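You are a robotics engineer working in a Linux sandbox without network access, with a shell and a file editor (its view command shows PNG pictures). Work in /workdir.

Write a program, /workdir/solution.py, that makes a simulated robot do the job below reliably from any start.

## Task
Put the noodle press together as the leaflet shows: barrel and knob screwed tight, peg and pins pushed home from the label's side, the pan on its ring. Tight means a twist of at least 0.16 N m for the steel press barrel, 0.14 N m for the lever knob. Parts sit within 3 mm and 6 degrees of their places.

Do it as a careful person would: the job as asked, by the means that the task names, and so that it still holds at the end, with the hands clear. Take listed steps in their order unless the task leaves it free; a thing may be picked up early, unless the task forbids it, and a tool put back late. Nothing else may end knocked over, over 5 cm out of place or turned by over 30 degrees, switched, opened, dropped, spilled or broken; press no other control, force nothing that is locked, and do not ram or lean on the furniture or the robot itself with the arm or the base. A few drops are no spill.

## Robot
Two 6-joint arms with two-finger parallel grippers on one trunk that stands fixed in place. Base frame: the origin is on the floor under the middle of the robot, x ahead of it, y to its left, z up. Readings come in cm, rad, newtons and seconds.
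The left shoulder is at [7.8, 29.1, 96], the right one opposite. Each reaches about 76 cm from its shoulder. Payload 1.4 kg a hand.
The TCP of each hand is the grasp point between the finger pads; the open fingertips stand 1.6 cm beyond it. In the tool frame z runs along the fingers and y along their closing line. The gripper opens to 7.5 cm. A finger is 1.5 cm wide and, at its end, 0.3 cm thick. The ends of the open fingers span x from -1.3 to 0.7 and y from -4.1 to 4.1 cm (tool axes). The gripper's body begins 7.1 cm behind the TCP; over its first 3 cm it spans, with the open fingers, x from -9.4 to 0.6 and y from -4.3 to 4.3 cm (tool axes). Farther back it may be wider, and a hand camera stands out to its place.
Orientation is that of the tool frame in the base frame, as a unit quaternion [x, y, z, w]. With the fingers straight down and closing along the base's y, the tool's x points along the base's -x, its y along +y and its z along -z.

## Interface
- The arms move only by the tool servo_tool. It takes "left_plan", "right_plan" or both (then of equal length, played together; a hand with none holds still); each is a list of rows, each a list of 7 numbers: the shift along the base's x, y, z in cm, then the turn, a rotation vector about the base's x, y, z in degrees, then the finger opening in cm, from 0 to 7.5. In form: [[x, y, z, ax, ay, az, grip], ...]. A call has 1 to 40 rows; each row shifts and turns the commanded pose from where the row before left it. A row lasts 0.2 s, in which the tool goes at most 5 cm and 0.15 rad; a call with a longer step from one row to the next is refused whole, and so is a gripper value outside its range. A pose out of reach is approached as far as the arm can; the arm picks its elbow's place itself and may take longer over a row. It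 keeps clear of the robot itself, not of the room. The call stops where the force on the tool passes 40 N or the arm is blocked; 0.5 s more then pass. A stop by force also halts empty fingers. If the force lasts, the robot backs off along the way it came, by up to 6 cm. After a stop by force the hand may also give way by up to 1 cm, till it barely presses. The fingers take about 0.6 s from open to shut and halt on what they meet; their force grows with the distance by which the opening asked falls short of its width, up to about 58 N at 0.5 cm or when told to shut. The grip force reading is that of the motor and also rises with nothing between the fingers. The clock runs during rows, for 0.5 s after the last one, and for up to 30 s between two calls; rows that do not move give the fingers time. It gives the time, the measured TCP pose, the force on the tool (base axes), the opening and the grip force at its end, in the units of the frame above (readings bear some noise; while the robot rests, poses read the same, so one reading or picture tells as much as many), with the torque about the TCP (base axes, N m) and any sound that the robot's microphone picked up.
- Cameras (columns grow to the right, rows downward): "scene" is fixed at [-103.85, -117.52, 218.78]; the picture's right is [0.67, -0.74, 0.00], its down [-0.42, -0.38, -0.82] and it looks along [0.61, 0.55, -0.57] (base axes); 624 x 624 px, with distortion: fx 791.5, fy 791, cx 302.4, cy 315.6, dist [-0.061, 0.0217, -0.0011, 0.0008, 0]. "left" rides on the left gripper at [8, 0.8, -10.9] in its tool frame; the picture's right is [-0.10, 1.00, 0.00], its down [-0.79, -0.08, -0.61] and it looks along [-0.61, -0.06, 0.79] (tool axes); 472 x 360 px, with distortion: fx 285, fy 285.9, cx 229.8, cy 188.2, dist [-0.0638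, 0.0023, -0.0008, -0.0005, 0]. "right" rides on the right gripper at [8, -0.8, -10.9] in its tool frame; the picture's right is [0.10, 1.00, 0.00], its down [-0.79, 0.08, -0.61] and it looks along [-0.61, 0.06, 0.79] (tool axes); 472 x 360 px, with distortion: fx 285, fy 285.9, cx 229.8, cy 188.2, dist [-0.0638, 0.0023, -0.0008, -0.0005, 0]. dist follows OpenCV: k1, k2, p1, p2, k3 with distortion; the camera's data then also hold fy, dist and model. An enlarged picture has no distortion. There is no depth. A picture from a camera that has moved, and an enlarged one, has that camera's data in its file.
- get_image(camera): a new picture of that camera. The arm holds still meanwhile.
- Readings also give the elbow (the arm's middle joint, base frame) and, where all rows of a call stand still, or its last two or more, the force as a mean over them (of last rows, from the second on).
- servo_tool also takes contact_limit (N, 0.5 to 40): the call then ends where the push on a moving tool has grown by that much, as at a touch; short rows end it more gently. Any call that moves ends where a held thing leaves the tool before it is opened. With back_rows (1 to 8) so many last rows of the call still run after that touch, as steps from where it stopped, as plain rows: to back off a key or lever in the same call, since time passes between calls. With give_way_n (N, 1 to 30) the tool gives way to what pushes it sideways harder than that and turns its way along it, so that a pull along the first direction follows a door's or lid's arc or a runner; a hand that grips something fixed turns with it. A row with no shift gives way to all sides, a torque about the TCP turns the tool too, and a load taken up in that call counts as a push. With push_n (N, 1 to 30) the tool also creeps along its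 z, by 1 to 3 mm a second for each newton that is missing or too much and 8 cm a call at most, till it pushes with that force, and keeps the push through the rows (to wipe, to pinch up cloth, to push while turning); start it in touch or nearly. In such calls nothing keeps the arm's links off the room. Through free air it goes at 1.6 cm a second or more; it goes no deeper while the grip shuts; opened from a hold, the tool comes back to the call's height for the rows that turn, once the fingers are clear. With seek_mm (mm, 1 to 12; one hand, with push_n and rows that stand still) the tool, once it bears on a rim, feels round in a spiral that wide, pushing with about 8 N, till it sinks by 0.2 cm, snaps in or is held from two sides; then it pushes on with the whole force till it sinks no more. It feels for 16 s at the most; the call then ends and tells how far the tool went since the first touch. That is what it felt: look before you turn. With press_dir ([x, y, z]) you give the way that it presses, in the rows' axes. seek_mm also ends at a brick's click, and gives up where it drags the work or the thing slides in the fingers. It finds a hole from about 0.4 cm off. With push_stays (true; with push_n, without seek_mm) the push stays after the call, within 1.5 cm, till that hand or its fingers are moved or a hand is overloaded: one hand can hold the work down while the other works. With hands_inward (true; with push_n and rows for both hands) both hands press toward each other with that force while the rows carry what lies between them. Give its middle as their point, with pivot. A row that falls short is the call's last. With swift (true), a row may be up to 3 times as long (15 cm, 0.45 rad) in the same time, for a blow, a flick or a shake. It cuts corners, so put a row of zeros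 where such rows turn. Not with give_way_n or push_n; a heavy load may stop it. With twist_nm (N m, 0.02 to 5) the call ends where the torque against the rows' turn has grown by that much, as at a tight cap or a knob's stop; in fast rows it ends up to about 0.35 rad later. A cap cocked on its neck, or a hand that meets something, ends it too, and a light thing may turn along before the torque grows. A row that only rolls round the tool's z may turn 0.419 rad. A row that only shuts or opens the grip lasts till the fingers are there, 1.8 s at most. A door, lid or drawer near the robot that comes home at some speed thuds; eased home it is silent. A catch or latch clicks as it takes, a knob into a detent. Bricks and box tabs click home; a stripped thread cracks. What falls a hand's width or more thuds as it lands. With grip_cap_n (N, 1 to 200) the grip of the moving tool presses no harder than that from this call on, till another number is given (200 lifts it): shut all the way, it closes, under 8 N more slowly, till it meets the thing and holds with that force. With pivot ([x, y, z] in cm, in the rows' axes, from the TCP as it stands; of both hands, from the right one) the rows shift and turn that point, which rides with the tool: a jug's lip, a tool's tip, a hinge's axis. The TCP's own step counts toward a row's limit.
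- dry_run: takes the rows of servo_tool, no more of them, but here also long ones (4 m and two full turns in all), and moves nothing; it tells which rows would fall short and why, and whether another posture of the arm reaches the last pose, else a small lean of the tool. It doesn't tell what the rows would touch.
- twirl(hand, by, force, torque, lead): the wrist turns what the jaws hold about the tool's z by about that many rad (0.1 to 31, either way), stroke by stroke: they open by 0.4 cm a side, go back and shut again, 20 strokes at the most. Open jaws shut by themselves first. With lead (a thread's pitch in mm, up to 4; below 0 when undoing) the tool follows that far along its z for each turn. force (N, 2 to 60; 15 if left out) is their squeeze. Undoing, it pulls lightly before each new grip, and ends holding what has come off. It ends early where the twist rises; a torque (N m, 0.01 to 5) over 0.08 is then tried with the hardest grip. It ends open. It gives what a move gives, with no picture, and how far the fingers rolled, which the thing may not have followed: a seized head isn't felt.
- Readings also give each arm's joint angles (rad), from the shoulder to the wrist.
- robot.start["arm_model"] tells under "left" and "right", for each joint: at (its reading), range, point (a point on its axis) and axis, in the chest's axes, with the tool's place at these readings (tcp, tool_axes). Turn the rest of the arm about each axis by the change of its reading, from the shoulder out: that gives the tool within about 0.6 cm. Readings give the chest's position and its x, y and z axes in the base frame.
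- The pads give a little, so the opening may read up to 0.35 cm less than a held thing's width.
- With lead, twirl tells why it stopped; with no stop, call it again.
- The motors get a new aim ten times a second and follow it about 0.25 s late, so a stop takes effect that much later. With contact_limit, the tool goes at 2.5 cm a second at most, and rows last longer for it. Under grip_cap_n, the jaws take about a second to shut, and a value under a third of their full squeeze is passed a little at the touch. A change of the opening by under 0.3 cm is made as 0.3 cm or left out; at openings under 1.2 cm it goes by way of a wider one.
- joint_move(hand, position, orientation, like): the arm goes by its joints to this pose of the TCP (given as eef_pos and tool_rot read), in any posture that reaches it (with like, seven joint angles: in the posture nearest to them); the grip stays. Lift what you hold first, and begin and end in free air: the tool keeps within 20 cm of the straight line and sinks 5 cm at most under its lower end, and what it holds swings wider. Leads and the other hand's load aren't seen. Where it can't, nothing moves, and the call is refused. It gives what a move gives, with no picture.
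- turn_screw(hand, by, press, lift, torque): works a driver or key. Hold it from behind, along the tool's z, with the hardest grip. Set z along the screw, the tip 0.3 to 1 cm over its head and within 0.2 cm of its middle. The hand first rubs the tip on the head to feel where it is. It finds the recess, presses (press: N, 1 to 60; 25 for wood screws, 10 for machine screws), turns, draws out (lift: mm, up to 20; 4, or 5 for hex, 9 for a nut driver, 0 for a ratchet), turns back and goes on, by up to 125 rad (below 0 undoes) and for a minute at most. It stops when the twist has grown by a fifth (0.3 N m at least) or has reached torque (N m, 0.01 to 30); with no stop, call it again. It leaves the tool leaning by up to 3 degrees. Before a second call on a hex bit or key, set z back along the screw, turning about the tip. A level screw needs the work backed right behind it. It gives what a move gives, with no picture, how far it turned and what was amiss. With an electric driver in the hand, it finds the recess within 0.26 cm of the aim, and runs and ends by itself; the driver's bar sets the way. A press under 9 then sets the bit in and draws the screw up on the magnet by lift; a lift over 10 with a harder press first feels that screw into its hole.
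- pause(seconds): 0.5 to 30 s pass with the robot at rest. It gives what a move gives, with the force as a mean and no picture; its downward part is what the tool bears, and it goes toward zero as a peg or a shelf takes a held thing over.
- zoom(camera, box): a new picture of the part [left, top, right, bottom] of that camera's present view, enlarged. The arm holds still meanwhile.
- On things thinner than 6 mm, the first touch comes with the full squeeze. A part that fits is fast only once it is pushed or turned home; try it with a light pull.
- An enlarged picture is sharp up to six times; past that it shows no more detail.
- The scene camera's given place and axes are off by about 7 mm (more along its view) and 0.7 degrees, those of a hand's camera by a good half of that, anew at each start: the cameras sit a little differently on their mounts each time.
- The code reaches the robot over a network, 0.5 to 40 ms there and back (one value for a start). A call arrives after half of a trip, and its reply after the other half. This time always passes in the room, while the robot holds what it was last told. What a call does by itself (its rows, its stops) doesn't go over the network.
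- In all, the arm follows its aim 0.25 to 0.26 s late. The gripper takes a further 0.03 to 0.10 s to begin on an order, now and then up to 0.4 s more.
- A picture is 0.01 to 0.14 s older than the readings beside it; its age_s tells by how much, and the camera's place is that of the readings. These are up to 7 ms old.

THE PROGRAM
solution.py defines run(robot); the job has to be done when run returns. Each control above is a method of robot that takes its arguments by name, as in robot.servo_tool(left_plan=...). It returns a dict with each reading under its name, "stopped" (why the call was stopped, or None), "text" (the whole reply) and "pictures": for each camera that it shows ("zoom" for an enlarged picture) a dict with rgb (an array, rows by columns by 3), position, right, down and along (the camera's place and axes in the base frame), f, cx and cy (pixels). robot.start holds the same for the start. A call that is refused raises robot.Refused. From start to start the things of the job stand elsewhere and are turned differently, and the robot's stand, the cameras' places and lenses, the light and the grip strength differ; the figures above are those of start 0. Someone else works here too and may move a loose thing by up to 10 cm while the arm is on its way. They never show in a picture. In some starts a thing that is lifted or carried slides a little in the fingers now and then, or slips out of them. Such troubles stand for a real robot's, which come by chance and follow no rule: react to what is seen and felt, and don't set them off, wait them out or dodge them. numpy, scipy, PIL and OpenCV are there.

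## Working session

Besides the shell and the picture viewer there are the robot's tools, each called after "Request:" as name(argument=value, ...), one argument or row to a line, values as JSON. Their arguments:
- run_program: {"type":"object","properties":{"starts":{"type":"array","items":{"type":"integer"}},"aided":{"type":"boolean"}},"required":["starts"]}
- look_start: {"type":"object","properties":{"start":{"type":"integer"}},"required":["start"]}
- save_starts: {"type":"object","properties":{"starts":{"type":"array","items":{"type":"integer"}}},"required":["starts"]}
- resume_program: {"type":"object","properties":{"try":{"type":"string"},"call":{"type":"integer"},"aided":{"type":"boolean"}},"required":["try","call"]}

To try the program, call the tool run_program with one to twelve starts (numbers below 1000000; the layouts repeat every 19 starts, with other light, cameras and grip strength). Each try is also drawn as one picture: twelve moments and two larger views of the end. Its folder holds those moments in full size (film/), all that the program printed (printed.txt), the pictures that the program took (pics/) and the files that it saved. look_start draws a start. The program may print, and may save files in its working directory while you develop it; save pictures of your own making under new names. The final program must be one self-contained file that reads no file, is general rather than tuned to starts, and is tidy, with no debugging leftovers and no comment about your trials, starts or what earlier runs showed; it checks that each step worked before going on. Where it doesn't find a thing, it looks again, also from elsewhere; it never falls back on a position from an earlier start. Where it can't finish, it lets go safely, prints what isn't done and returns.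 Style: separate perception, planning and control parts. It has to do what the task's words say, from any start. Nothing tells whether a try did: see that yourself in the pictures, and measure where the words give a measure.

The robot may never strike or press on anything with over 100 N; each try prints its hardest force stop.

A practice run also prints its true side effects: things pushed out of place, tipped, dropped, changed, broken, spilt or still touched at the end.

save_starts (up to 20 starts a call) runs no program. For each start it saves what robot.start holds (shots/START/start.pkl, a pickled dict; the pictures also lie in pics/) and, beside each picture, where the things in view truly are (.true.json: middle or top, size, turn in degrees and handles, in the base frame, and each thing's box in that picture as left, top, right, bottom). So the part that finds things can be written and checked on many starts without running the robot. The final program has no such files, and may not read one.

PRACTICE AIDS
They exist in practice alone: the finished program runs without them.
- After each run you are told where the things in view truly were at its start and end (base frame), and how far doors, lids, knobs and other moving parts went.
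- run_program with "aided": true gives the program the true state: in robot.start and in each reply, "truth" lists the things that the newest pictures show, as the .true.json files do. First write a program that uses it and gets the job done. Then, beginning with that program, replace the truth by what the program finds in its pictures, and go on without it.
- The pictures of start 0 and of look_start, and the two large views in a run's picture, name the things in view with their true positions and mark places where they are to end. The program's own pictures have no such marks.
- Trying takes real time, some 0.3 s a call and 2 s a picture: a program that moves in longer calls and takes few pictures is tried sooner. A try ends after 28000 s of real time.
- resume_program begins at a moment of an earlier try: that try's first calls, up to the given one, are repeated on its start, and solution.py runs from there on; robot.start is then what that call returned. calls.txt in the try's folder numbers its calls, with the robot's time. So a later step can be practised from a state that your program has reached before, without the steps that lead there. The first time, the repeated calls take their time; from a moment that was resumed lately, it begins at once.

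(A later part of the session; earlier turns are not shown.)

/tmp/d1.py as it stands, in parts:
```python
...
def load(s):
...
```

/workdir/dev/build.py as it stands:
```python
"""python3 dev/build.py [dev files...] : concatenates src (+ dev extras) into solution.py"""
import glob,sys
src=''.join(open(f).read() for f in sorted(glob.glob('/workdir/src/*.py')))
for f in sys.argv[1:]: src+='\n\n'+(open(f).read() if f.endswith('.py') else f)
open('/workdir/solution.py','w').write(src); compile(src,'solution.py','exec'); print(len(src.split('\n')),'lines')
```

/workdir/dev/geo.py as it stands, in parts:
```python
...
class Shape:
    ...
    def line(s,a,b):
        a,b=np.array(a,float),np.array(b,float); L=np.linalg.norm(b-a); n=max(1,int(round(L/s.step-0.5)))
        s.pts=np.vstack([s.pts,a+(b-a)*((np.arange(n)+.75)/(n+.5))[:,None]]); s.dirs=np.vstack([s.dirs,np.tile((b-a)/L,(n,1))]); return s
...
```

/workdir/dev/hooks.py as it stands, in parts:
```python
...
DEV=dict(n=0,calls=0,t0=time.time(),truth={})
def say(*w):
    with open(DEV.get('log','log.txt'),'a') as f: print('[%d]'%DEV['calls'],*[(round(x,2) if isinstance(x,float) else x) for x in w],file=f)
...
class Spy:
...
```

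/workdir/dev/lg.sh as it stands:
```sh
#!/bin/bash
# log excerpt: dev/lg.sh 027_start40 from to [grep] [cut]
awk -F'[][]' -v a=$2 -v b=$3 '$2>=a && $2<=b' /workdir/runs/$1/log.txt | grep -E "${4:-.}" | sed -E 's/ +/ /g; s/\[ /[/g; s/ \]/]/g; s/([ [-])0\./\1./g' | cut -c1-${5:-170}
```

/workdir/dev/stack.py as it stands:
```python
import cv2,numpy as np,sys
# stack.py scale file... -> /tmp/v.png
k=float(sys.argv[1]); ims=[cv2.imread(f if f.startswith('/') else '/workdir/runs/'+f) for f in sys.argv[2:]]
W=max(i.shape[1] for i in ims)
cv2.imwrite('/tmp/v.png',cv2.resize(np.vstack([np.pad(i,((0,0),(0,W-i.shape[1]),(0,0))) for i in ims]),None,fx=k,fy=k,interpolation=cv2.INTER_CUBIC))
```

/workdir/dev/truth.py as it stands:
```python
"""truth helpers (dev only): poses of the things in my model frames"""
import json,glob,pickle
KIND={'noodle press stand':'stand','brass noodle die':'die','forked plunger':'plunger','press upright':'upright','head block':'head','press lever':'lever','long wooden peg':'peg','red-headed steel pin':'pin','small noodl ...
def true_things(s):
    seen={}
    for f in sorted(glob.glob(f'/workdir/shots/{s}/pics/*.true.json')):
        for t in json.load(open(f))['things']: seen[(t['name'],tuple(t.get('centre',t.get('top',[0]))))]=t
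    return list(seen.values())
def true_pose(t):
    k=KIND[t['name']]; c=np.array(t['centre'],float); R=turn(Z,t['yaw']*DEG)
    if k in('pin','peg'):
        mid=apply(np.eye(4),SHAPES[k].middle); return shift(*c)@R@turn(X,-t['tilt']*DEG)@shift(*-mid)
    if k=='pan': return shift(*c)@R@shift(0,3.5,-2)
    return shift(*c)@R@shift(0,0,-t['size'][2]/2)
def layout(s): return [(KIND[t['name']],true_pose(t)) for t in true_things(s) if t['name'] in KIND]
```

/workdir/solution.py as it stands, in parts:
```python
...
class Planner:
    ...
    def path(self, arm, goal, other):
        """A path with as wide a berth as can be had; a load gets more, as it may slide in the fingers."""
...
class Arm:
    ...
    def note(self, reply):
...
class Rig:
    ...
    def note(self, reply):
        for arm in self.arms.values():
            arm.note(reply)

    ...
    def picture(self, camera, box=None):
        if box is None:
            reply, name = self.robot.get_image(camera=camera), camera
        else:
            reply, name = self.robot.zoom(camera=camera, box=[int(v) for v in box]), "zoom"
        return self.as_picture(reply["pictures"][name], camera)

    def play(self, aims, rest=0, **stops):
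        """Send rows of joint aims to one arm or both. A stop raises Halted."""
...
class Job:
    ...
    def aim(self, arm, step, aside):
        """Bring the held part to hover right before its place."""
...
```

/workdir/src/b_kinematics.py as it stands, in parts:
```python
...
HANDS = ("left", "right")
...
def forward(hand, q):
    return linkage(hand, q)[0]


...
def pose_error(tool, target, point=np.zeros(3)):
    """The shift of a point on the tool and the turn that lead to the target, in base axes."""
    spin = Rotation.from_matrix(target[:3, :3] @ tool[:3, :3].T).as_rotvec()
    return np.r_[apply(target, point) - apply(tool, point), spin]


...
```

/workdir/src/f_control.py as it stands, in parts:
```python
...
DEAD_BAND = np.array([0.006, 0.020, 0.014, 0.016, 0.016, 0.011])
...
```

```bash
cd /workdir && dev/lg.sh 027_start46 613 865 . 125 | grep -v "backer" | awk '/out of reach/{n++; if(n%25!=1) next} {print}' | head -60; dev/lg.sh 027_start40 715 745 . 120 | grep -v measure; dev/lg.sh 027_start40 490 565 "push|inspect|TROU" 100;  dev/lg.sh 027_start56 450 501 "inspect|TROU" 100
```

```text
[613] measure [(0.66, 119), (0.79, 88), (0.78, 211)] stand [-.02 .09 .01 . . -.] part [.01 -.03 -.03 . .01 -.01] slack [.03 -
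[613] inspect lever .78 [.03 -.03 .12] [.13 .83 -.5]
[613] CHECKPOINT lever real 1191 s
[613] relay pin right [33.44 -26.43 -2.55] 4.39 .0
[614] !! ['right hand out of reach, approached as far as the arm can: row 1 (row 1: the arm is stretched; short by .7 cm and 
[615] refind pin .0 0 [. . .]
[615] refind pin .0 0 [. . .]
[615] TROUBLE the pin is not where it was
[617] search ['pin'] 3
[621] TROUBLE no room for the left arm
[622] search ['pin'] 3
[638] found [('barrel', array([38.4 , 22.84, -2.85]), np.float64(1.0)), ('pin', array([46.45, -14.39, .4]), np.float64(1.0))]
[638] relay pin right [29.64 -24.64 -2.95] 4.42 .0
[641] refind pin .0 0 [. . .]
[641] refind pin .0 0 [. . .]
[641] TROUBLE the pin is not where it was
[643] search ['pin'] 3
[660] found [('pin', array([46.45, -14.39, .4]), np.float64(1.0)), ('pin', array([38.98, -11.68, 1.35]), np.float64(1.0))]
[660] relay pin right [34.75 -28.08 -2.42] 4.77 .35
[663] refind pin .0 0 [. . .]
[663] refind pin .0 0 [. . .]
[663] TROUBLE the pin is not where it was
[665] search ['pin'] 3
[678] !! ['right hand out of reach, approached as far as the arm can: row 5 (row 5: joint 4 at its end (1 is at the shoulder)
[682] found [('pin', array([38.98, -11.68, 1.35]), np.float64(1.0)), ('pin', array([46.64, -14.28, .41]), np.float64(1.0))]
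[682] relay pin right [29.88 -30.61 -3.08] 4.6 .0
[685] refind pin .0 0 [. . .]
[685] refind pin .0 0 [. . .]
[685] TROUBLE the pin is not where it was
[687] search ['pin'] 3
[704] found [('pin', array([46.64, -14.28, .41]), np.float64(1.0)), ('pin', array([39.06, -11.75, 1.34]), np.float64(1.0))]
[704] relay pin left [38.63 55.98 .64] 4.32 .0
[706] refind pin .6 103 [.46 -.06 -.05]
[712] grip pin left 1.46 [-.05 -.11 .07 -. -. -.01]
[716] hold pin .69 .28 [.07 -.01 -.15 -. .02 -.01] down [.4 -.01 .92]
[722] refind pin .58 116 [-.32 .17 .01]
[722] fetch pivot pin left 2.45 [. .64 -.77]
[724] refind pin .58 94 [.35 -.06 -.05]
[728] grip pin left 1.46 [.12 -.17 .1 -.01 -. .01]
[729] line up pivot pin .75
[735] hold pin .73 .3 [-.09 -.02 .24 .01 .06 -.01] down [-.55 .52 .66]
[735] measure [(0.62, 331), (0.64, 79), (0.73, 98)] stand [.18 -.02 -.07 -. . .] part [-.03 . .04 . . -.] slack [. . . . . .]
[745] measure [(0.67, 289), (0.61, 123), (0.66, 98)] stand [-.07 -.06 -.05 -. . -.] part [.05 .03 -.07 -.01 .01 .01] slack [.
[745] miss [-.12 -.03 -.01] [-.21 .42 .21]
[759] drive .0 .0 at [-.01 -5.51 .01] [-.09 -.27 .47] F [-4.22 -3.95 .12] back [36.88 -12.14 3.87] F [-2.86 -6.03 1.53]
[760] drive .0 .0 at [-.03 -5.49 -.04] [-.26 -.08 .8] F [-4.99 -4.45 .63] back [36.88 -12.14 3.87] F [-3.16 -5.63 -.37]
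[761] drive 2.0 .0 at [-.12 -5.49 .02] [-.28 .2 .77] F [2.92 -4.52 2.71] back [36.84 -12.11 3.8] F [-1.56 -3.09 -1.19]
[762] drive 4.0 -3.0 at [-.1 -5.45 .05] [-.14 .21 .7] F [3.41 -4.99 1.11] back [36.84 -12.11 3.79] F [-1.71 -2.2 -.89]
[763] drive 6.0 -3.0 at [.35 -4.21 .1] [.34 .24 -1.06] F [1.95 -2.89 .01] back [36.87 -12.15 3.77] F [-.79 -2.27 -.99]
[764] drive 6.0 -3.0 at [.11 -3. .2] [.74 .27 -.74] F [-7.11 -5.91 -1.46] back [36.87 -12.16 3.77] F [-2.98 -3.29 -1.78]
[765] drive 6.0 -3.0 at [-.02 -1.73 .49] [.77 .89 -.59] F [-5.09 -5.78 -1.27] back [36.87 -12.16 3.77] F [-1.3 -2.22 -.39]
[766] drive 6.0 -3.0 at [-.12 -.74 .95] [1.13 1.39 -.49] F [-5.78 -6.71 1.24] back [36.85 -12.15 3.78] F [-1.5 -2.9 -1.19]
[768] inserted pivot pin True short by .82
[775] measure [(0.09, 345), (0.26, 377), (0.43, 101)] stand [-.18 -.21 -.02 -. -. -.04] part [.07 -1.04 -.1 .01 . .] slack [.
[775] TROUBLE the stand is not where it was
[776] search ['stand'] 3
[781] TROUBLE no room for the left arm
[782] !! ['right hand out of reach, approached as far as the arm can: row 15 (row 15: the arm is stretched; short by 1.2 cm a
[783] search ['stand'] 3
[800] found [('pin', array([46.64, -14.28, .41]), np.float64(1.0)), ('pin', array([52.28, 27.6 , -3.]), np.float64(1.0))]
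[715] inspect fork pin .75 [.01 .1 .03] [-. . -.21]
[715] CHECKPOINT fork pin real 1452 s
[717] refind head .72 266 [-.03 .06 .]
[722] !! [] stopped in row 4 (right hand): the force on the tool passed its limit at 40 N (the readings are from after t
[722] TROUBLE stopped in row 4 (right hand): the force on the tool passed its limit at 40 N (the readings are from after
[725] refind head .64 218 [.03 -.07 -.]
[730] pull head right [-.26 -.15 -.15] [-10.5 .7 4.4]
[731] pull head right [.02 .3 -.05] [5.8 1.2 3.3]
[734] refind head .63 245 [.75 .52 .02]
[734] relay head right [43.5 3.5 -1.08] 3.84 .0
[736] refind head .8 243 [-.01 . -.01]
[742] grip head right 4.12 [-.2 -.03 -.02 . .01 .]
[744] search ['head'] 3
[496] push .0 at [.04 -.03 1.83] [.25 -.66 .23] F [-4.4 2.22 2.6]
[497] push .0 at [.11 . 1.83] [.5 1. -.47] F [-2.13 1.68 8.9]
[498] push 4.0 at [-.41 -.04 .29] [-.52 .24 .14] F [1.26 .49 8.8]
[499] push 1.5 at [-.24 .02 .26] [.42 .82 -.] F [-4.4 1.37 5.1]
[500] push 3.3 at [-.56 .1 -.48] [-.28 .56 .2] F [-.47 -2.91 7.8]
[501] push 5.4 at [.6 -.08 -.8] [-.25 -1.21 -.05] F [-2.68 1.67 2.9]
[502] push 5.9 at [.72 -.06 -.81] [-.16 -1.52 -.12] F [.95 .81 -.5]
[503] push 6.4 at [.71 -.09 -.81] [-.19 -1.52 -.17] F [-.45 2.74 .5]
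[504] push 6.8 at [.7 -.09 -.81] [-.21 -1.51 -.24] F [1.63 1.2 -.4]
[505] push 7.3 at [.71 -.09 -.81] [-.2 -1.49 -.24] F [.1 1.67 .1]
[506] push 7.8 at [.7 -.09 -.81] [-.26 -1.49 -.23] F [2.79 -.53 -.7]
[507] push 8.2 at [.7 -.1 -.81] [-.25 -1.47 -.23] F [1.59 1.64 .3]
[508] push 8.7 at [.7 -.11 -.8] [-.25 -1.49 -.33] F [1.91 1.09 .4]
[509] push 9.2 at [.7 -.11 -.8] [-.24 -1.47 -.33] F [1.37 .23 .9]
[510] push 9.4 at [.7 -.11 -.79] [-.23 -1.47 -.33] F [1.01 2.08 1.2]
[516] inspect lever .79 [.77 .04 .03] [-.11 .05 .05]
[519] inspect lever .77 [.77 .04 .03] [.11 .13 -.07]
[519] TROUBLE the lever is off its seat
[524] inspect lever .79 [.84 .03 .04] [-.34 .11 .02]
[527] inspect lever .79 [.8 .02 .04] [-.47 .03 -.06]
[555] push .0 at [. .01 1.9] [.23 -.15 -.84] F [-3.83 2.86 1.4]
[556] push .0 at [-. .03 .73] [.05 .17 -.09] F [-.25 -.65 1.6]
[557] push .0 at [-.02 .01 .23] [-.24 .61 .12] F [.56 .34 7.]
[558] push 1.7 at [-.01 .04 .2] [-.21 .52 .11] F [2.31 1.28 7.1]
[559] push 4.0 at [.01 .04 .17] [-.23 .44 .1] F [2.68 1.14 8.8]
[565] inspect lever .8 [-.04 -.05 .04] [-.79 .07 -.01]
[464] inspect lever .49 [.12 -.4 2.44] [4.27 -2.12 -.53]
[467] inspect lever .42 [-.22 -.56 1.59] [-1.86 . -.66]
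[467] TROUBLE the lever is off its seat
[473] inspect lever .68 [-.06 -.23 2.37] [14.28 -2.28 -.4]
[476] inspect lever .67 [-.06 -.23 2.37] [13.63 -2.13 -.34]
[501] inspect lever .75 [.01 .03 .02] [-.79 .03 -.08]
```

```bash
cd /workdir && cat src/b_kinematics.py | sed -n 1,127p; grep -n "out of reach" runs/027_start46/log.txt | head -3 | cut -c1-600;  grep -n "out of reach" runs/027_start55/log.txt | head -1 | cut -c1-600; cat dev/off.py
```

```text
# ======================================================================================
# Kinematics
# ======================================================================================

HANDS = ("left", "right")
SIDE = {"left": 1.0, "right": -1.0}
JOINT_LOW = np.array([-2.583, -1.536, 0.035, -1.536, 0.035, -2.059])
JOINT_HIGH = np.array([3.019, 2.059, 3.054, 1.536, 3.107, 2.059])
SHOULDER, UPPER_ARM, FOREARM, ELBOW_OFFSET, WRIST_LINK = 2.0, 26.4, 24.5, 6.0, 7.4
TOOL_AHEAD, TOOL_ASIDE = 16.63, 4.4


def arm_base(hand):
    return np.array([6.0, 30.0 * SIDE[hand], 96.0])


def linkage(hand, q):
    """Tool poses and the points of the arm (shoulder, elbow, wrist hinge, wrist) for joint angles."""
    q, side = np.asarray(q, float), SIDE[hand]
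    swing = -side * q[..., 0]
    out = np.stack([np.cos(swing), np.sin(swing), 0 * swing], -1)
    across = np.stack([-np.sin(swing), np.cos(swing), 0 * swing], -1)
    pitch = np.cumsum(q[..., 1:4], -1)[..., None]
    ahead = out[..., None, :] * np.sin(pitch) + Z * np.cos(pitch)
    below = out[..., None, :] * np.cos(pitch) - Z * np.sin(pitch)
    shoulder = arm_base(hand) + SHOULDER * out
    elbow = shoulder + UPPER_ARM * ahead[..., 0, :]
    hinge = elbow + FOREARM * ahead[..., 1, :] - ELBOW_OFFSET * below[..., 1, :]
    wrist = hinge + WRIST_LINK * ahead[..., 2, :]
    sway, roll = q[..., 4:5], -side * q[..., 5:6]
    z = ahead[..., 2, :] * np.sin(sway) - side * across * np.cos(sway)
    x0 = below[..., 2, :]
    y0 = across * np.sin(sway) + side * ahead[..., 2, :] * np.cos(sway)
    x, y = x0 * np.cos(roll) + y0 * np.sin(roll), y0 * np.cos(roll) - x0 * np.sin(roll)
    tool = np.zeros(q.shape[:-1] + (4, 4))
    tool[..., :3, :] = np.stack([x, y, z, wrist + TOOL_AHEAD * z + TOOL_ASIDE * x], -1)
    tool[..., 3, 3] = 1
    return tool, dict(shoulder=shoulder, elbow=elbow, hinge=hinge, wrist=wrist,
                      across=across, sway_axis=x0, elbow_back=-below[..., 1, :])


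def forward(hand, q):
    return linkage(hand, q)[0]


def inverse(hand, tool):
    """Joint angles for tool poses; NaN where a pose is out of reach."""
    side = SIDE[hand]
    x, z, p = tool[..., :3, 0], tool[..., :3, 2], tool[..., :3, 3]
    wrist = p - TOOL_AHEAD * z - TOOL_ASIDE * x - arm_base(hand)
    swing = np.arctan2(wrist[..., 1], wrist[..., 0])
    c, s = np.cos(swing), np.sin(swing)
    pitch = (np.arctan2(z[..., 0] * c + z[..., 1] * s, z[..., 2]) + 0.5) % (2 * np.pi) - 0.5
    sway = np.arccos(np.clip(side * (z[..., 0] * s - z[..., 1] * c), -1, 1))
    out = np.hypot(wrist[..., 0], wrist[..., 1]) - SHOULDER - WRIST_LINK * np.sin(pitch)
    up = wrist[..., 2] - WRIST_LINK * np.cos(pitch)
    lower = np.hypot(FOREARM, ELBOW_OFFSET)
    k = (out ** 2 + up ** 2 - UPPER_ARM ** 2 - lower ** 2) / (2 * UPPER_ARM * lower)
    bend = np.arccos(np.where(np.abs(k) < 1, k, np.nan))
    lift = np.arctan2(out, up) - np.arctan2(lower * np.sin(bend), UPPER_ARM + lower * np.cos(bend))
    elbow = bend + np.arctan2(ELBOW_OFFSET, FOREARM)
    x0 = np.stack([np.cos(pitch) * c, np.cos(pitch) * s, -np.sin(pitch)], -1)
    roll = -side * np.arctan2((np.cross(x0, x) * z).sum(-1), (x0 * x).sum(-1))
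    return np.stack([-side * swing, lift, elbow, pitch - lift - elbow, sway, roll], -1)


def jacobian(hand, q, point=np.zeros(3)):
    """How a point on the tool shifts (cm) and the tool turns for each joint, in base axes."""
    tools = forward(hand, q + 1e-6 * np.eye(7, 6, -1))
    places, spins = tools[:, :3] @ np.r_[point, 1], tools[1:, :3, :3] @ tools[0, :3, :3].T
    return np.vstack([(places[1:] - places[0]).T, spins[:, 2, 1], spins[:, 0, 2], spins[:, 1, 0]]) * 1e6


def pose_error(tool, target, point=np.zeros(3)):
    """The shift of a point on the tool and the turn that lead to the target, in base axes."""
    spin = Rotation.from_matrix(target[:3, :3] @ tool[:3, :3].T).as_rotvec()
    return np.r_[apply(target, point) - apply(tool, point), spin]


def joint_room(q):
    """How far joint angles are from their ends, a stretched elbow and a folded wrist."""
    low, high = np.maximum(JOINT_LOW, [-9, -9, 0.5, -9, 0.3, -9]), np.minimum(JOINT_HIGH, [9, 9, 9, 9, 2.84, 9])
    return np.nan_to_num(np.minimum(q - low, high - q), nan=-1.0).min(-1)


def joint_sag(hand, q):
    """How far the links bend beyond the motors' readings under the arm's own weight."""
    tool, at = linkage(hand, q)
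    weights = [(12.0, (at["shoulder"] + at["elbow"]) / 2), (10.0, (at["elbow"] + at["hinge"]) / 2),
               (9.0, at["wrist"]), (7.0, tool[..., :3, :] @ np.array([-4, 0, -9, 1.0]))]
    joints = [(at["shoulder"], at["across"], 0.04), (at["elbow"], at["across"], 0.08), (at["hinge"], at["across"], 0.2),
              (at["wrist"], -SIDE[hand] * at["sway_axis"], 0.7)]
    sag = np.zeros(np.shape(q))
    for j, (point, axis, give) in enumerate(joints):
        lever = sum(w * (c - point) for w, c in weights[j:]) / 100
        sag[..., j + 1] = give * DEG * (lever[..., 0] * axis[..., 1] - lever[..., 1] * axis[..., 0])
    return sag


FINGER_BALLS = np.array([(x, r, z, r) for z, r, xs in [
    (1.42, 0.18, (-0.7, 0, 0.57)), (0.75, 0.27, (-1.35, -0.45, 0.48)), (0.0, 0.4, (-1.95, -0.8, 0.35)),
    (-1.0, 0.6, (-2.7, -1.3, 0.15)), (-2.2, 0.83, (-3.6, -1.9, -0.1)), (-3.5, 1.15, (-4.5, -2.5, -0.4)),
    (-5.2, 1.45, (-8.0, -5.5, -3.0, -0.7))] for x in xs])
HAND_BALLS = np.array(
    [(x, y, -7.0, 1.5) for x in (-8.0, -4.4, -0.8) for y in (-3.8, -1.3, 1.3, 3.8)]
    + [(-4.4, 0, z, 3.1) for z in (-10, -13.5, -17)] + [(-8.2, 0, -9.5, 2.0)]
    + [(x, 0, -11.6, 1.0) for x in (0.5, 3, 5.5)] + [(8.7, 0, -11.6, 2.2)])


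def hand_balls(width):
    """Balls (x, y, z, radius) that cover the gripper and its camera, in the tool frame."""
    finger = FINGER_BALLS + (0, width / 2, 0, 0)
    return np.vstack([finger, finger * (1, -1, 1, 1), HAND_BALLS])


def arm_balls(hand, q, riding):
    """Centres and radii of balls that cover the arm, after those that ride on the tool."""
    tool, at = linkage(hand, q)
    crank = at["elbow"] + ELBOW_OFFSET * at["elbow_back"]
    links = [(at["wrist"] - d * at["sway_axis"], 3.7) for d in (5.5, 8.5)] + [(at["hinge"], 4.8)]
    links += [(crank + t * (at["hinge"] - crank), 3.9) for t in (0.8, 0.6, 0.4, 0.2)] + [(crank, 5.0), (at["elbow"], 5.5)]
    links += [(at["shoulder"] + t * (at["elbow"] - at["shoulder"]), 4.5) for t in (0.75, 0.5, 0.25, 0.0)]
    carried = riding[:, :3] @ np.swapaxes(tool[..., :3, :3], -1, -2) + tool[..., None, :3, 3]
    return (np.concatenate([carried, np.stack([c for c, _ in links], -2)], -2),
            np.r_[riding[:, 3], [r for _, r in links]])
259:[598] !! ['right hand out of reach, approached as far as the arm can: row 1 (row 1: the arm is stretched; short by 2.1 cm and 0.052 rad)'] None
271:[614] !! ['right hand out of reach, approached as far as the arm can: row 1 (row 1: the arm is stretched; short by 0.7 cm and 0.122 rad)'] None
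275:[616] !! ['right hand out of reach, approached as far as the arm can: row 3 (row 3: the arm is stretched; short by 1.1 cm and 0.035 rad)'] None
22:[111] !! ["left hand out of reach, approached as far as the arm can: row 1 (row 1: the arm can't take that pose from this posture; short by 0.0 cm and 0.052 rad)"] None
"""offline: exec the sources + hooks; ck(path) restores a checkpoint"""
import glob as _g
for _f in sorted(_g.glob('/workdir/src/*.py')): exec(compile(open(_f).read(),_f,'exec'))
exec(open('/workdir/dev/hooks.py').read()); DEV['log']='/dev/stdout'; Rig.play=_play; fit=_fit
def ck(run,name): return restore(None,'/workdir/runs/%s/ck_%s.pkl'%(run,name))
def plan_map(job,extra=(),k=7):
    """top view: x up, y left"""
    im=np.full((90*k,150*k,3),255,np.uint8); P=lambda p:np.round(np.c_[(90-p[:,1])*k,(100-p[:,0])*k]).astype(np.int32)
    for p in P(job.room.off_bench): cv2.circle(im,tuple(p),1,(150,150,150),-1)
    for b in job.room.bodies:
        for h in b.shape.hulls: cv2.polylines(im,[cv2.convexHull(P(apply(b.pose(),h)))],True,(0,0,200) if b.kind in FIXTURES else (0,0,0))
    for pl in extra: cv2.polylines(im,[P(apply(on_bench(*pl),at_height(oblong(-15,15,-7.5,7.5),0)))],True,(0,160,0))
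    return im
```

```bash
cd /workdir && cat >> dev/off.py <<'E'
def moves(run):
    out=[]
    with open('/workdir/runs/%s/moves.pkl'%run,'rb') as f:
        while True:
            try: out.append(pickle.load(f))
            except EOFError: return out
E
cat > /tmp/s1.py <<'E'
exec(open('/workdir/dev/off.py').read())
np.set_printoptions(precision=2,suppress=True,linewidth=220)
for d in sorted(glob.glob('/workdir/runs/027_*')):
    run=d.split('/')[-1]; last={'left':0,'right':0}; n=0
    for m in moves(run):
        tr=m['aims'][-1]-m['read']-m['pressing']
        bad=np.abs(tr/DEAD_BAND).max()>4 and m['who'][-1]=='follow' and m['who'][-2] in('travel','glide')
        if bad and not last[m['hand']] and n<4:
            n+=1; print(run[-2:],m['call'],m['hand'],m['who'][-3:-1],'aim0',m['aim0'],'aim',m['aims'][-1],'trail',tr)
        if m['who'][-2]=='travel' or bad: last[m['hand']]=bad
E
python3 /tmp/s1.py
```

```text
38 354 left ['close_on', 'glide'] aim0 [ 0.61  1.2   0.88 -0.05  0.74 -0.43] aim [ 0.64  1.3   0.71  0.03  0.77 -0.4 ] trail [ 0.01 -0.01  0.06 -0.03  0.02  0.01]
38 528 left ['insert', 'glide'] aim0 [-0.28  0.79  1.17  1.53  0.2  -1.93] aim [-0.36  0.88  1.05  1.81  0.21 -2.23] trail [-0.01  0.01  0.01  0.29 -0.   -0.19]
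39 196 right ['go', 'travel'] aim0 [-0.96  0.01  1.66  1.33  1.57 -0.08] aim [ 0.96  0.44  1.96 -0.18  1.18 -1.61] trail [ 0.03  0.03  0.01 -0.03  0.04 -0.01]
39 281 right ['close_on', 'glide'] aim0 [0.46 0.74 1.45 0.03 2.1  0.31] aim [0.43 0.84 1.32 0.11 2.16 0.33] trail [-0.    0.04 -0.06  0.07 -0.    0.02]
39 464 left ['aim', 'glide'] aim0 [-0.3   0.34  1.45  1.05  0.54 -1.3 ] aim [-0.25  0.46  1.38  1.07  0.45 -1.34] trail [ 0.01  0.02 -0.02 -0.   -0.04 -0.05]
39 529 right ['go', 'travel'] aim0 [1.16 0.34 1.55 0.27 1.88 1.18] aim [ 0.63  1.03  0.98  1.11  1.42 -1.09] trail [ 0.01  0.06 -0.08  0.06  0.01 -0.01]
40 636 left ['let_go', 'glide'] aim0 [-0.27  0.16  2.02  0.36  0.69 -1.43] aim [-0.37  0.08  1.97  0.57  0.64 -1.56] trail [-0.01 -0.02 -0.02  0.02 -0.02 -0.05]
40 666 left ['go', 'travel'] aim0 [0.84 0.51 2.04 0.01 2.13 0.76] aim [-0.49  0.12  1.97  1.23  0.68 -1.73] trail [-0.02  0.01  0.02 -0.01 -0.02 -0.04]
40 716 right ['go', 'travel'] aim0 [1.14 0.49 1.29 0.75 1.91 1.62] aim [-0.05  1.11  0.89  0.95  1.52  1.43] trail [-0.   -0.01  0.06 -0.04 -0.03 -0.01]
40 735 right ['go', 'travel'] aim0 [-0.07  0.52  1.84  0.49  1.51  1.43] aim [ 0.08  0.8   1.38  1.03  1.36 -1.7 ] trail [ 0.01  0.05 -0.08  0.06 -0.   -0.01]
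42 255 right ['pick', 'glide'] aim0 [ 0.08  0.8   1.1   0.93  1.52 -0.11] aim [ 0.08  0.79  0.96  1.07  1.52 -0.11] trail [-0.01  0.02 -0.06  0.04 -0.02 -0.02]
42 374 right ['close_on', 'glide'] aim0 [0.5  0.19 2.25 0.54 1.71 0.61] aim [0.48 0.32 2.28 0.38 1.69 0.58] trail [-0.03  0.    0.02 -0.02 -0.02 -0.03]
42 510 right ['go', 'travel'] aim0 [-0.97 -0.03  1.66  1.31  1.55 -0.01] aim [ 0.7   0.41  0.93  0.9   1.21 -0.84] trail [-0.    0.03 -0.06  0.02 -0.02 -0.02]
42 920 right ['go', 'travel'] aim0 [-0.95 -0.05  1.64  1.36  1.57  0.01] aim [ 0.82  0.15  2.55 -0.83  0.7  -1.84] trail [ 0.03 -0.    0.02 -0.03  0.02  0.02]
44 550 left ['close_on', 'glide'] aim0 [-1.4   1.1   0.95  1.01  0.76 -1.59] aim [-1.33  1.17  0.89  0.99  0.79 -1.55] trail [ 0.01  0.04 -0.06  0.01  0.02  0.01]
45 271 right ['go', 'travel'] aim0 [-0.03  0.89  0.97  0.45  0.72 -0.67] aim [0.82 0.97 0.88 0.3  2.27 0.51] trail [ 0.01 -0.01  0.01 -0.07  0.03 -0.01]
45 367 left ['enter', 'glide'] aim0 [0.18 0.26 1.5  0.74 1.92 0.53] aim [0.18 0.28 1.41 0.79 1.93 0.53] trail [ 0.02  0.01 -0.04 -0.02 -0.06  0.03]
45 404 right ['go', 'travel'] aim0 [ 0.82  0.71  1.53 -0.42  1.28 -1.06] aim [ 0.72  0.85  1.39 -0.2   0.83 -1.51] trail [-0.01  0.01 -0.04  0.07 -0.05 -0.03]
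45 482 right ['go', 'travel'] aim0 [ 0.77  0.84  1.6  -0.62  1.06 -1.85] aim [ 0.63  1.03  1.08 -0.    0.5  -1.82] trail [-0.01  0.02 -0.05  0.09 -0.04 -0.02]
46 210 right ['go', 'travel'] aim0 [-0.95  0.01  1.67  1.24  1.6  -0.05] aim [ 0.69  0.86  0.92  0.92  0.72 -1.48] trail [-0.    0.07 -0.07  0.02 -0.03 -0.01]
46 238 left ['go', 'travel'] aim0 [ 0.3  -0.04  2.15  0.58  1.86  0.52] aim [-0.93  0.74  1.44  1.    1.54  1.39] trail [ 0.01  0.05 -0.04  0.02  0.02  0.05]
46 250 right ['park', 'travel'] aim0 [ 0.77  0.42  0.96  0.9   0.89 -1.7 ] aim [-0.96 -0.01  1.66  1.25  1.58 -0.04] trail [-0.02 -0.07  0.12 -0.07 -0.02  0.02]
46 324 right ['park', 'travel'] aim0 [ 0.93  0.48  1.82 -0.14  1.11 -1.66] aim [-0.97  0.03  1.64  1.22  1.57 -0.03] trail [-0.03 -0.02  0.07 -0.06 -0.02  0.01]
49 346 right ['close_on', 'glide'] aim0 [0.12 0.63 1.23 0.95 1.59 0.06] aim [0.12 0.7  1.21 0.89 1.56 0.06] trail [-0.01  0.04 -0.06  0.02 -0.02  0.  ]
49 359 right ['let_go', 'glide'] aim0 [ 0.71  0.83  1.02  1.04  1.34 -0.63] aim [ 0.68  0.74  0.9   1.22  1.32 -0.67] trail [-0.01 -0.01 -0.07  0.05 -0.01 -0.03]
49 420 left ['aim', 'glide'] aim0 [0.15 0.36 1.19 0.99 1.78 0.47] aim [0.09 0.26 1.33 0.86 1.73 0.39] trail [ 0.   -0.02  0.01 -0.07 -0.07  0.01]
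49 524 right ['go', 'travel'] aim0 [-0.96 -0.03  1.64  1.33  1.59  0.05] aim [0.74 0.85 1.15 0.23 1.12 0.6 ] trail [-0.01  0.04 -0.06  0.01 -0.03 -0.01]
51 296 right ['go', 'travel'] aim0 [-0.98 -0.03  1.62  1.29  1.52  0.04] aim [ 0.64  1.15  0.6   0.59  0.58 -1.72] trail [-0.    0.04 -0.08  0.05 -0.02 -0.04]
51 608 right ['drive', 'glide'] aim0 [ 0.74  0.79  1.29  0.16  0.42 -0.88] aim [ 0.65  0.74  1.33  0.29  0.35 -1.01] trail [-0.01 -0.03 -0.01  0.08 -0.03 -0.06]
51 728 left ['let_go', 'glide'] aim0 [0.18 0.21 1.78 1.39 1.22 0.95] aim [0.13 0.27 1.58 1.57 1.25 0.89] trail [-0.    0.02 -0.02  0.07  0.02 -0.01]
54 108 right ['let_go', 'glide'] aim0 [ 0.62  1.11  0.56  0.87  0.88 -0.76] aim [ 0.54  0.95  0.72  0.95  0.81 -0.85] trail [-0.01 -0.06  0.06 -0.01 -0.01 -0.01]
54 537 right ['go', 'travel'] aim0 [ 0.86  0.31  2.04 -0.65  1.26 -1.94] aim [ 0.56  0.55  2.23 -1.12  0.4  -1.89] trail [-0.01  0.02  0.03 -0.07 -0.02  0.02]
54 557 left ['go', 'travel'] aim0 [0.31 0.   1.82 0.89 1.94 0.59] aim [-0.67  1.08  1.    1.16  2.42  1.64] trail [-0.    0.05 -0.08  0.05  0.02  0.01]
54 643 right ['go', 'travel'] aim0 [ 0.69  0.67  0.93  1.    1.57 -1.68] aim [ 1.08  0.61  1.16  0.46  2.12 -1.47] trail [ 0.01 -0.05  0.07 -0.06  0.02 -0.  ]
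55 89 right ['go', 'travel'] aim0 [ 1.19  1.    1.19 -0.03  1.45 -0.06] aim [-0.66  0.61  1.95  0.15  0.71 -1.09] trail [-0.12  0.13  0.18 -0.06 -0.08 -0.03]
55 93 left ['park', 'travel'] aim0 [-0.47  0.04  1.79  0.64  2.16 -1.86] aim [-0.96 -0.03  1.63  1.26  1.57  0.01] trail [ 0.02  0.02 -0.12  0.08  0.03  0.06]
55 195 left ['close_on', 'glide'] aim0 [0.04 0.8  0.83 1.45 1.68 0.58] aim [0.06 0.7  1.03 1.25 1.69 0.63] trail [ 0.01 -0.03  0.07 -0.1   0.03  0.02]
55 220 right ['go', 'travel'] aim0 [-0.14  0.34  1.44  0.83  1.44  1.35] aim [-0.35  1.13  0.8   0.73  1.56 -0.03] trail [ 0.01  0.06 -0.07  0.01  0.03  0.  ]
56 444 right ['go', 'travel'] aim0 [0.53 1.03 0.77 0.   0.44 1.53] aim [0.65 0.97 0.71 0.78 0.63 0.5 ] trail [ 0.    0.   -0.06  0.07  0.   -0.04]
56 502 right ['go', 'travel'] aim0 [ 0.83  0.39  1.68  0.1   0.8  -1.76] aim [ 0.14  1.04  0.95  0.72  1.49 -0.27] trail [-0.01  0.05 -0.07  0.05  0.01  0.  ]
56 784 right ['go', 'travel'] aim0 [0.99 0.48 1.41 0.6  1.44 1.86] aim [ 0.68  0.74  1.64 -0.41  0.41 -0.69] trail [-0.01  0.02 -0.01  0.03 -0.01 -0.05]
56 885 right ['go', 'travel'] aim0 [0.79 0.76 1.15 0.27 0.87 1.22] aim [ 0.68  0.75  1.62 -0.42  0.41 -0.69] trail [-0.01  0.02 -0.01  0.04 -0.01 -0.05]
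```

```bash
cd /workdir && cat > /tmp/s2.py <<'E'
exec(open('/workdir/dev/off.py').read())
import sys
np.set_printoptions(precision=2,suppress=True,linewidth=220)
W,H=1400,150; runs=sys.argv[1:]
im=np.full((H*2*len(runs),W,3),255,np.uint8)
for r,run in enumerate(runs):
    M=moves(run)
    for k,hand in enumerate(HANDS):
        y0=(2*r+k)*H+H//2; cv2.line(im,(0,y0),(W,y0),(0,0,0)); cv2.putText(im,run+hand,(0,y0-55),0,0.45,(0,0,0))
        for s in(-1,1): cv2.line(im,(0,y0+30*s),(W,y0+30*s),(200,200,200))
        for c in range(0,1000,100): cv2.line(im,(int(c*1.4),y0-8),(int(c*1.4),y0+8),(0,0,0))
        for m in M:
            if m['hand']==hand and m['who'][-1]=='follow' and m['who'][-2]=='travel' and not m['held']:
                A=np.vstack([m['aim0'],m['aims']]); 
                # play operator
                q=m['read0'].copy()
                for a in A: q=np.clip(q,a-DEAD_BAND,a+DEAD_BAND)
                e=pose_error(forward(hand,q),forward(hand,m['read']))
                for i,col in enumerate([(0,0,255),(0,160,0),(255,0,0)]): cv2.circle(im,(int(m['call']*1.4),int(y0-np.clip(30*e[i],-70,70))),2,col,-1)
cv2.imwrite('/tmp/v.png',im)
E
python3 /tmp/s2.py 027_start39 027_start46 027_start54 027_start40
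```

```text
(no output)
```

View /tmp/v.png

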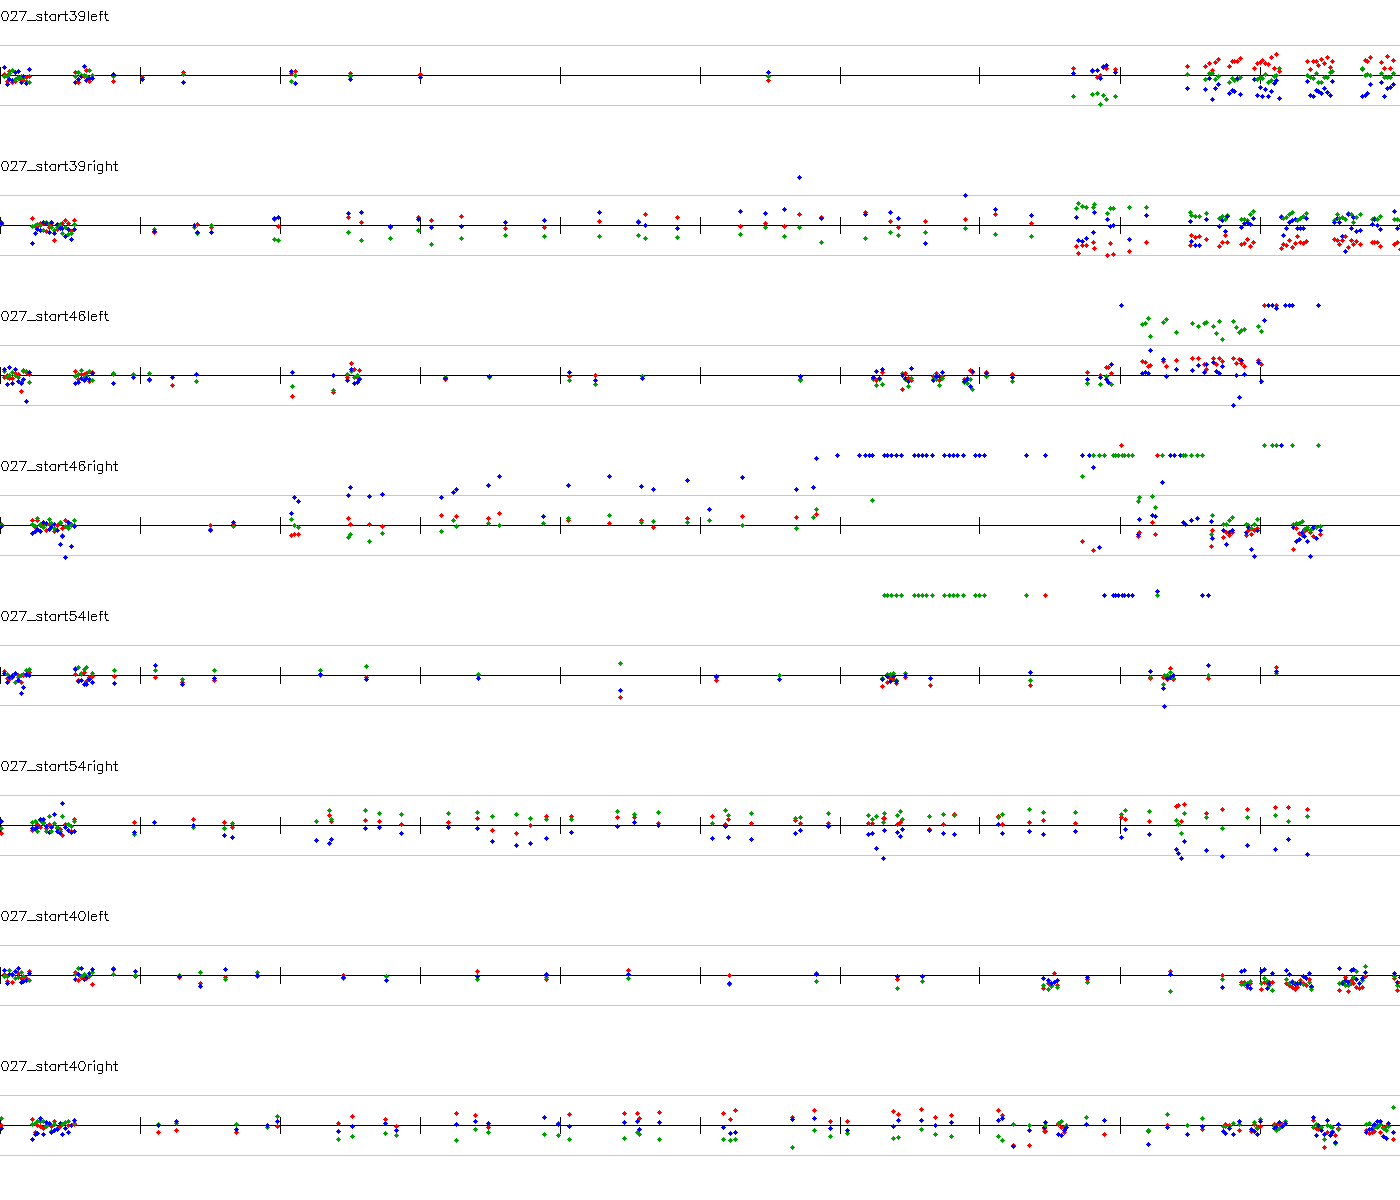

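```bash
cd /workdir
cat > /tmp/s3.py <<'E'
exec(open('/workdir/dev/off.py').read())
import re
for d in sorted(glob.glob('/workdir/runs/02[3-7]_*')):
    run=d.split('/')[-1]
    if not os.path.exists(d+'/moves.pkl'): continue
    M=moves(run); L=open(d+'/log.txt').read()
    picks=len(re.findall(r'\] grip (?!stand)',L))
    out=[]
    for c in re.findall(r'\[(\d+)\] !!.*row (\d+).*held thing left',L):
        i=[k for k,m in enumerate(M) if m['call']==int(c[0])][0]; m=M[i]
        j=max(k for k in range(i) if M[k]['who'][-1]=='set_grip')
        out.append('%s call %s row %s %s after %d rows, rise %.1f'%(m['held'],c[0],c[1],m['who'][-3:-1],sum(len(x['aims'])+3 for x in M[j+1:i]),forward(m['hand'],m['read'])[2,3]-forward(m['hand'],M[j]['read'])[2,3]))
    print(run,'picks',picks,out)
E
python3 /tmp/s3.py
cat > dev/exp4.py <<'E'
def run(robot):
    robot=Spy(robot); job=Job(robot); rig=job.rig; L,R=job.arms.values()
    np.set_printoptions(precision=2,suppress=True,linewidth=220)
    def probe(arm,name):
        out=[]; a=arm.aim.copy()
        for s in (1,-1):
            rig.play({arm:np.vstack([np.linspace(arm.aim,a-s*0.07,3),np.linspace(a-s*0.07,a,4)])},rest=1); out.append(arm.read.copy())
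        say(name,arm.hand,'offset',pose_error(forward(arm.hand,a),forward(arm.hand,np.mean(out,0))),'mrad',1e3*(np.mean(out,0)-a),'band',500*(out[1]-out[0]))
    probe(L,'start'); probe(R,'start'); say(DEV['last']['text']); say(list(DEV['last'].keys()))
    T=forward('left',L.aim+0.05)
    r=robot.joint_move(hand='left',position=[float(v) for v in T[:3,3]],orientation=[float(v) for v in Rotation.from_matrix(T[:3,:3]).as_quat()]); say(r['text']); rig.note(r)
    say('err',pose_error(T,L.tool_read),'right trail',1e3*(R.aim-R.read)); L.aim=L.aim+0.05
    probe(L,'jm'); probe(R,'jm')
    r=robot.pause(seconds=1.0); say(r['text']); rig.note(r); probe(L,'pause'); probe(R,'pause')
    p=rig.picture('left',(150,100,310,220)); say(p.rgb.shape,DEV['last']['text']); probe(L,'zoom')
    p=rig.picture('scene',(250,250,350,350)); say(p.rgb.shape)
    try: rig.play({L:np.linspace(L.aim,L.aim+0.05,5)},contact_limit=0.5)
    except Halted as e: say(DEV['last']['text']); R.aim=R.read.copy()
    probe(L,'cl'); probe(R,'cl')
    # decaying dither
    for k in range(6):
        a=L.aim+np.random.default_rng(k).normal(size=6)*0.02
        rows=[a+s*amp*DEAD_BAND for amp,s in zip(np.linspace(1.8,0.4,18),[1,-1]*9) for _ in range(2)]+[a]
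        rig.play({L:np.array(rows)},rest=1); say('dither2',1e3*(L.read-a))
    for k in range(6):
        a=L.aim+np.random.default_rng(k).normal(size=6)*0.02
        rows=[a+s*amp*DEAD_BAND for amp,s in zip(np.linspace(3,0.6,36),[1,-1]*18)]+[a]
        rig.play({L:np.array(rows)},rest=1); say('dither1',1e3*(L.read-a))
E
cp solution.py /tmp/sol_027.py; python3 dev/build.py dev/hooks.py dev/exp4.py
```

```text
023_start1 picks 37 []
023_start12 picks 10 ["peg call 412 row 9 ['rise', 'travel'] after 59 rows, rise 0.6"]
023_start14 picks 12 []
023_start16 picks 37 []
023_start3 picks 10 []
023_start9 picks 6 []
024_start12 picks 0 []
025_start3 picks 5 []
026_start3 picks 8 []
027_start38 picks 9 []
027_start39 picks 10 ["peg call 840 row 4 ['enter', 'drive'] after 282 rows, rise 11.1"]
027_start40 picks 21 ["head call 743 row 6 ['pick', 'glide'] after 0 rows, rise 3.3"]
027_start42 picks 28 ["pin call 574 row 6 ['pick', 'glide'] after 0 rows, rise 3.6"]
027_start44 picks 14 []
027_start45 picks 10 []
027_start46 picks 13 ["die call 202 row 4 ['enter', 'push_in'] after 274 rows, rise 10.0", "barrel call 246 row 6 ['pick', 'glide'] after 0 rows, rise 4.0"]
027_start49 picks 15 ["pin call 758 row 1 ['go', 'travel'] after 8 rows, rise 3.4"]
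027_start51 picks 16 []
027_start54 picks 29 ["head call 829 row 6 ['go', 'travel'] after 8 rows, rise 11.7"]
027_start55 picks 2 ["die call 89 row 19 ['go', 'travel'] after 8 rows, rise 12.7"]
027_start56 picks 20 []
2813 lines
```

Request:
run_program(
  starts=[3],
)

```text
start 3: the program crashed; ended at 9 s after 5 calls; force stops 0; side effects: none; picture: runs/028_start3/film.png
truly, at the start (base frame, cm): noodle press stand middle [55.5, 28.0, 83.9], turned -90.0 degrees; brass noodle die middle [36.5, 18.5, 75.2], turned -77.0 degrees; forked plunger middle [68.1, 19.8, 79.0], turned 118.0 degrees; press upright middle [69.3, 3.5, 82.5], turned -97.0 degrees; press upright middle [31.9, 8.1, 82.5], turned 28.0 degrees; head block middle [54.7, -10.1, 74.9], turned -9.0 degrees; press lever middle [43.8, 26.5, 75.3], turned -84.0 degrees; long wooden peg middle [46.8, -6.8, 74.6], turned 14.0 degrees; red-headed steel pin middle [39.0, 0.0, 75.6], turned -90.0 degrees; red-headed steel pin middle [32.6, -10.9, 74.6], turned -98.0 degrees; small noodle pan middle [48.6, 65.1, 76.0], turned 111.0 degrees; steel press barrel middle [38.1, 50.5, 76.5], turned 31.0 degrees; lever knob middle [40.3, -13.6, 75.7], turned -7.0 degrees; pin rest middle [39.5, 0.0, 75.0], turned -90.0 degrees; slotted block middle [57.0, 3.0, 75.3], turned -90.0 degrees
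truly, at the end (base frame, cm): noodle press stand middle [55.5, 28.0, 83.9], turned -90.0 degrees; brass noodle die middle [36.5, 18.5, 75.2], turned -77.0 degrees; forked plunger middle [68.1, 19.8, 79.0], turned 118.0 degrees; press upright middle [69.3, 3.5, 82.5], turned -97.0 degrees; press upright middle [31.9, 8.1, 82.5], turned 28.0 degrees; head block middle [54.7, -10.1, 74.9], turned -9.0 degrees; press lever middle [43.8, 26.5, 75.3], turned -84.0 degrees; long wooden peg middle [46.8, -6.8, 74.6], turned 14.0 degrees; red-headed steel pin middle [39.0, 0.0, 75.6], turned -90.0 degrees; red-headed steel pin middle [32.6, -10.9, 74.6], turned -98.0 degrees; small noodle pan middle [48.6, 65.1, 76.0], turned 111.0 degrees; steel press barrel middle [38.1, 50.5, 76.5], turned 31.0 degrees; lever knob middle [40.3, -13.6, 75.7], turned -7.0 degrees; pin rest middle [39.5, 0.0, 75.0], turned -90.0 degrees; slotted block middle [57.0, 3.0, 75.3], turned -90.0 degrees
Traceback (most recent call last):
  File "solution.py", line 2795, in run
    r=robot.joint_move(hand='left',position=[float(v) for v in T[:3,3]],orientation=[float(v) for v in Rotation.from_matrix(T[:3,:3]).as_quat()]); say(r['text']); rig.note(r)
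  File "solution.py", line 2715, in g
    DEV['calls']+=1; r=f(**k); DEV['last']=r
                       ~^^^^^
Refused: it found no way there; nothing moved
```

```bash
cd /workdir && cut -c1-330 runs/028_start3/log.txt | grep -vE "^(left|right)_|^chest|^time"
```

```text
[2] start left offset [ 0.05  0.01 -0.1   0.    0.   -0.  ] mrad [-0.93  3.62  0.46 -1.02  0.2  -0.95] band [11.21 16.95  5.85 16.05 15.17 19.39]
[4] start right offset [ 0.   -0.01 -0.06  0.    0.   -0.  ] mrad [-0.71  4.45 -1.82  2.07 -0.39  0.58] band [ 9.12 14.27 14.39 10.19 12.78 14.46]
[4] time: 8.6
right joints allow a turn about the tool's z of: [2.618, -1.745]
[4] ['stopped', 'text', 'time', 'left_eef_pos', 'left_tool_rot', 'left_contact_force', 'left_torque', 'left_grip_width', 'left_finger_force', 'left_joint angles', 'left_elbow', 'right_eef_pos', 'right_tool_rot', 'right_contact_force', 'right_torque', 'right_grip_width', 'right_finger_force', 'right_joint angles', 'right_elbow', 
```

```bash
cd /workdir && python3 - <<'E'
s=open('dev/exp4.py').read()
s=s.replace("    probe(L,'start')","    for A in (L,R): rig.play({A:np.linspace(A.aim,[-0.3,0.1,1.5,0.7,1.4,0.3],15)})\n    probe(L,'start')")
s=s.replace("def run(robot):","def run(robot):\n    try: run2(robot)\n    except Exception: say(traceback.format_exc())\ndef run2(robot):").replace("; say(DEV['last']['text']); say(list(DEV['last'].keys()))","; say(list(DEV['last'].keys())[19:])")
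open('dev/exp4.py','w').write(s)
E
python3 dev/build.py dev/hooks.py dev/exp4.py
```

```text
2817 lines
```

Request:
run_program(
  starts=[3],
)

```text
start 3: the program ran to its end; ended at 193 s after 49 calls; force stops 0; side effects: none; picture: runs/029_start3/film.png
truly, at the start (base frame, cm): noodle press stand middle [55.5, 28.0, 83.9], turned -90.0 degrees; brass noodle die middle [36.5, 18.5, 75.2], turned -77.0 degrees; forked plunger middle [68.1, 19.8, 79.0], turned 118.0 degrees; press upright middle [69.3, 3.5, 82.5], turned -97.0 degrees; press upright middle [31.9, 8.1, 82.5], turned 28.0 degrees; head block middle [54.7, -10.1, 74.9], turned -9.0 degrees; press lever middle [43.8, 26.5, 75.3], turned -84.0 degrees; long wooden peg middle [46.8, -6.8, 74.6], turned 14.0 degrees; red-headed steel pin middle [39.0, 0.0, 75.6], turned -90.0 degrees; red-headed steel pin middle [32.6, -10.9, 74.6], turned -98.0 degrees; small noodle pan middle [48.6, 65.1, 76.0], turned 111.0 degrees; steel press barrel middle [38.1, 50.5, 76.5], turned 31.0 degrees; lever knob middle [40.3, -13.6, 75.7], turned -7.0 degrees; pin rest middle [39.5, 0.0, 75.0], turned -90.0 degrees; slotted block middle [57.0, 3.0, 75.3], turned -90.0 degrees
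truly, at the end (base frame, cm): noodle press stand middle [55.5, 28.0, 83.9], turned -90.0 degrees; brass noodle die middle [36.5, 18.5, 75.2], turned -77.0 degrees; forked plunger middle [68.1, 19.8, 79.0], turned 118.0 degrees; press upright middle [69.3, 3.5, 82.5], turned -97.0 degrees; press upright middle [31.9, 8.1, 82.5], turned 28.0 degrees; head block middle [54.7, -10.1, 74.9], turned -9.0 degrees; press lever middle [43.8, 26.5, 75.3], turned -84.0 degrees; long wooden peg middle [46.8, -6.8, 74.6], turned 14.0 degrees; red-headed steel pin middle [39.0, 0.0, 75.6], turned -90.0 degrees; red-headed steel pin middle [32.6, -10.9, 74.6], turned -98.0 degrees; small noodle pan middle [48.6, 65.1, 76.0], turned 111.0 degrees; steel press barrel middle [38.1, 50.5, 76.5], turned 31.0 degrees; lever knob middle [40.3, -13.6, 75.7], turned -7.0 degrees; noodle press leaflet middle [84.4, 24.0, 87.3], turned -94.0 degrees
```

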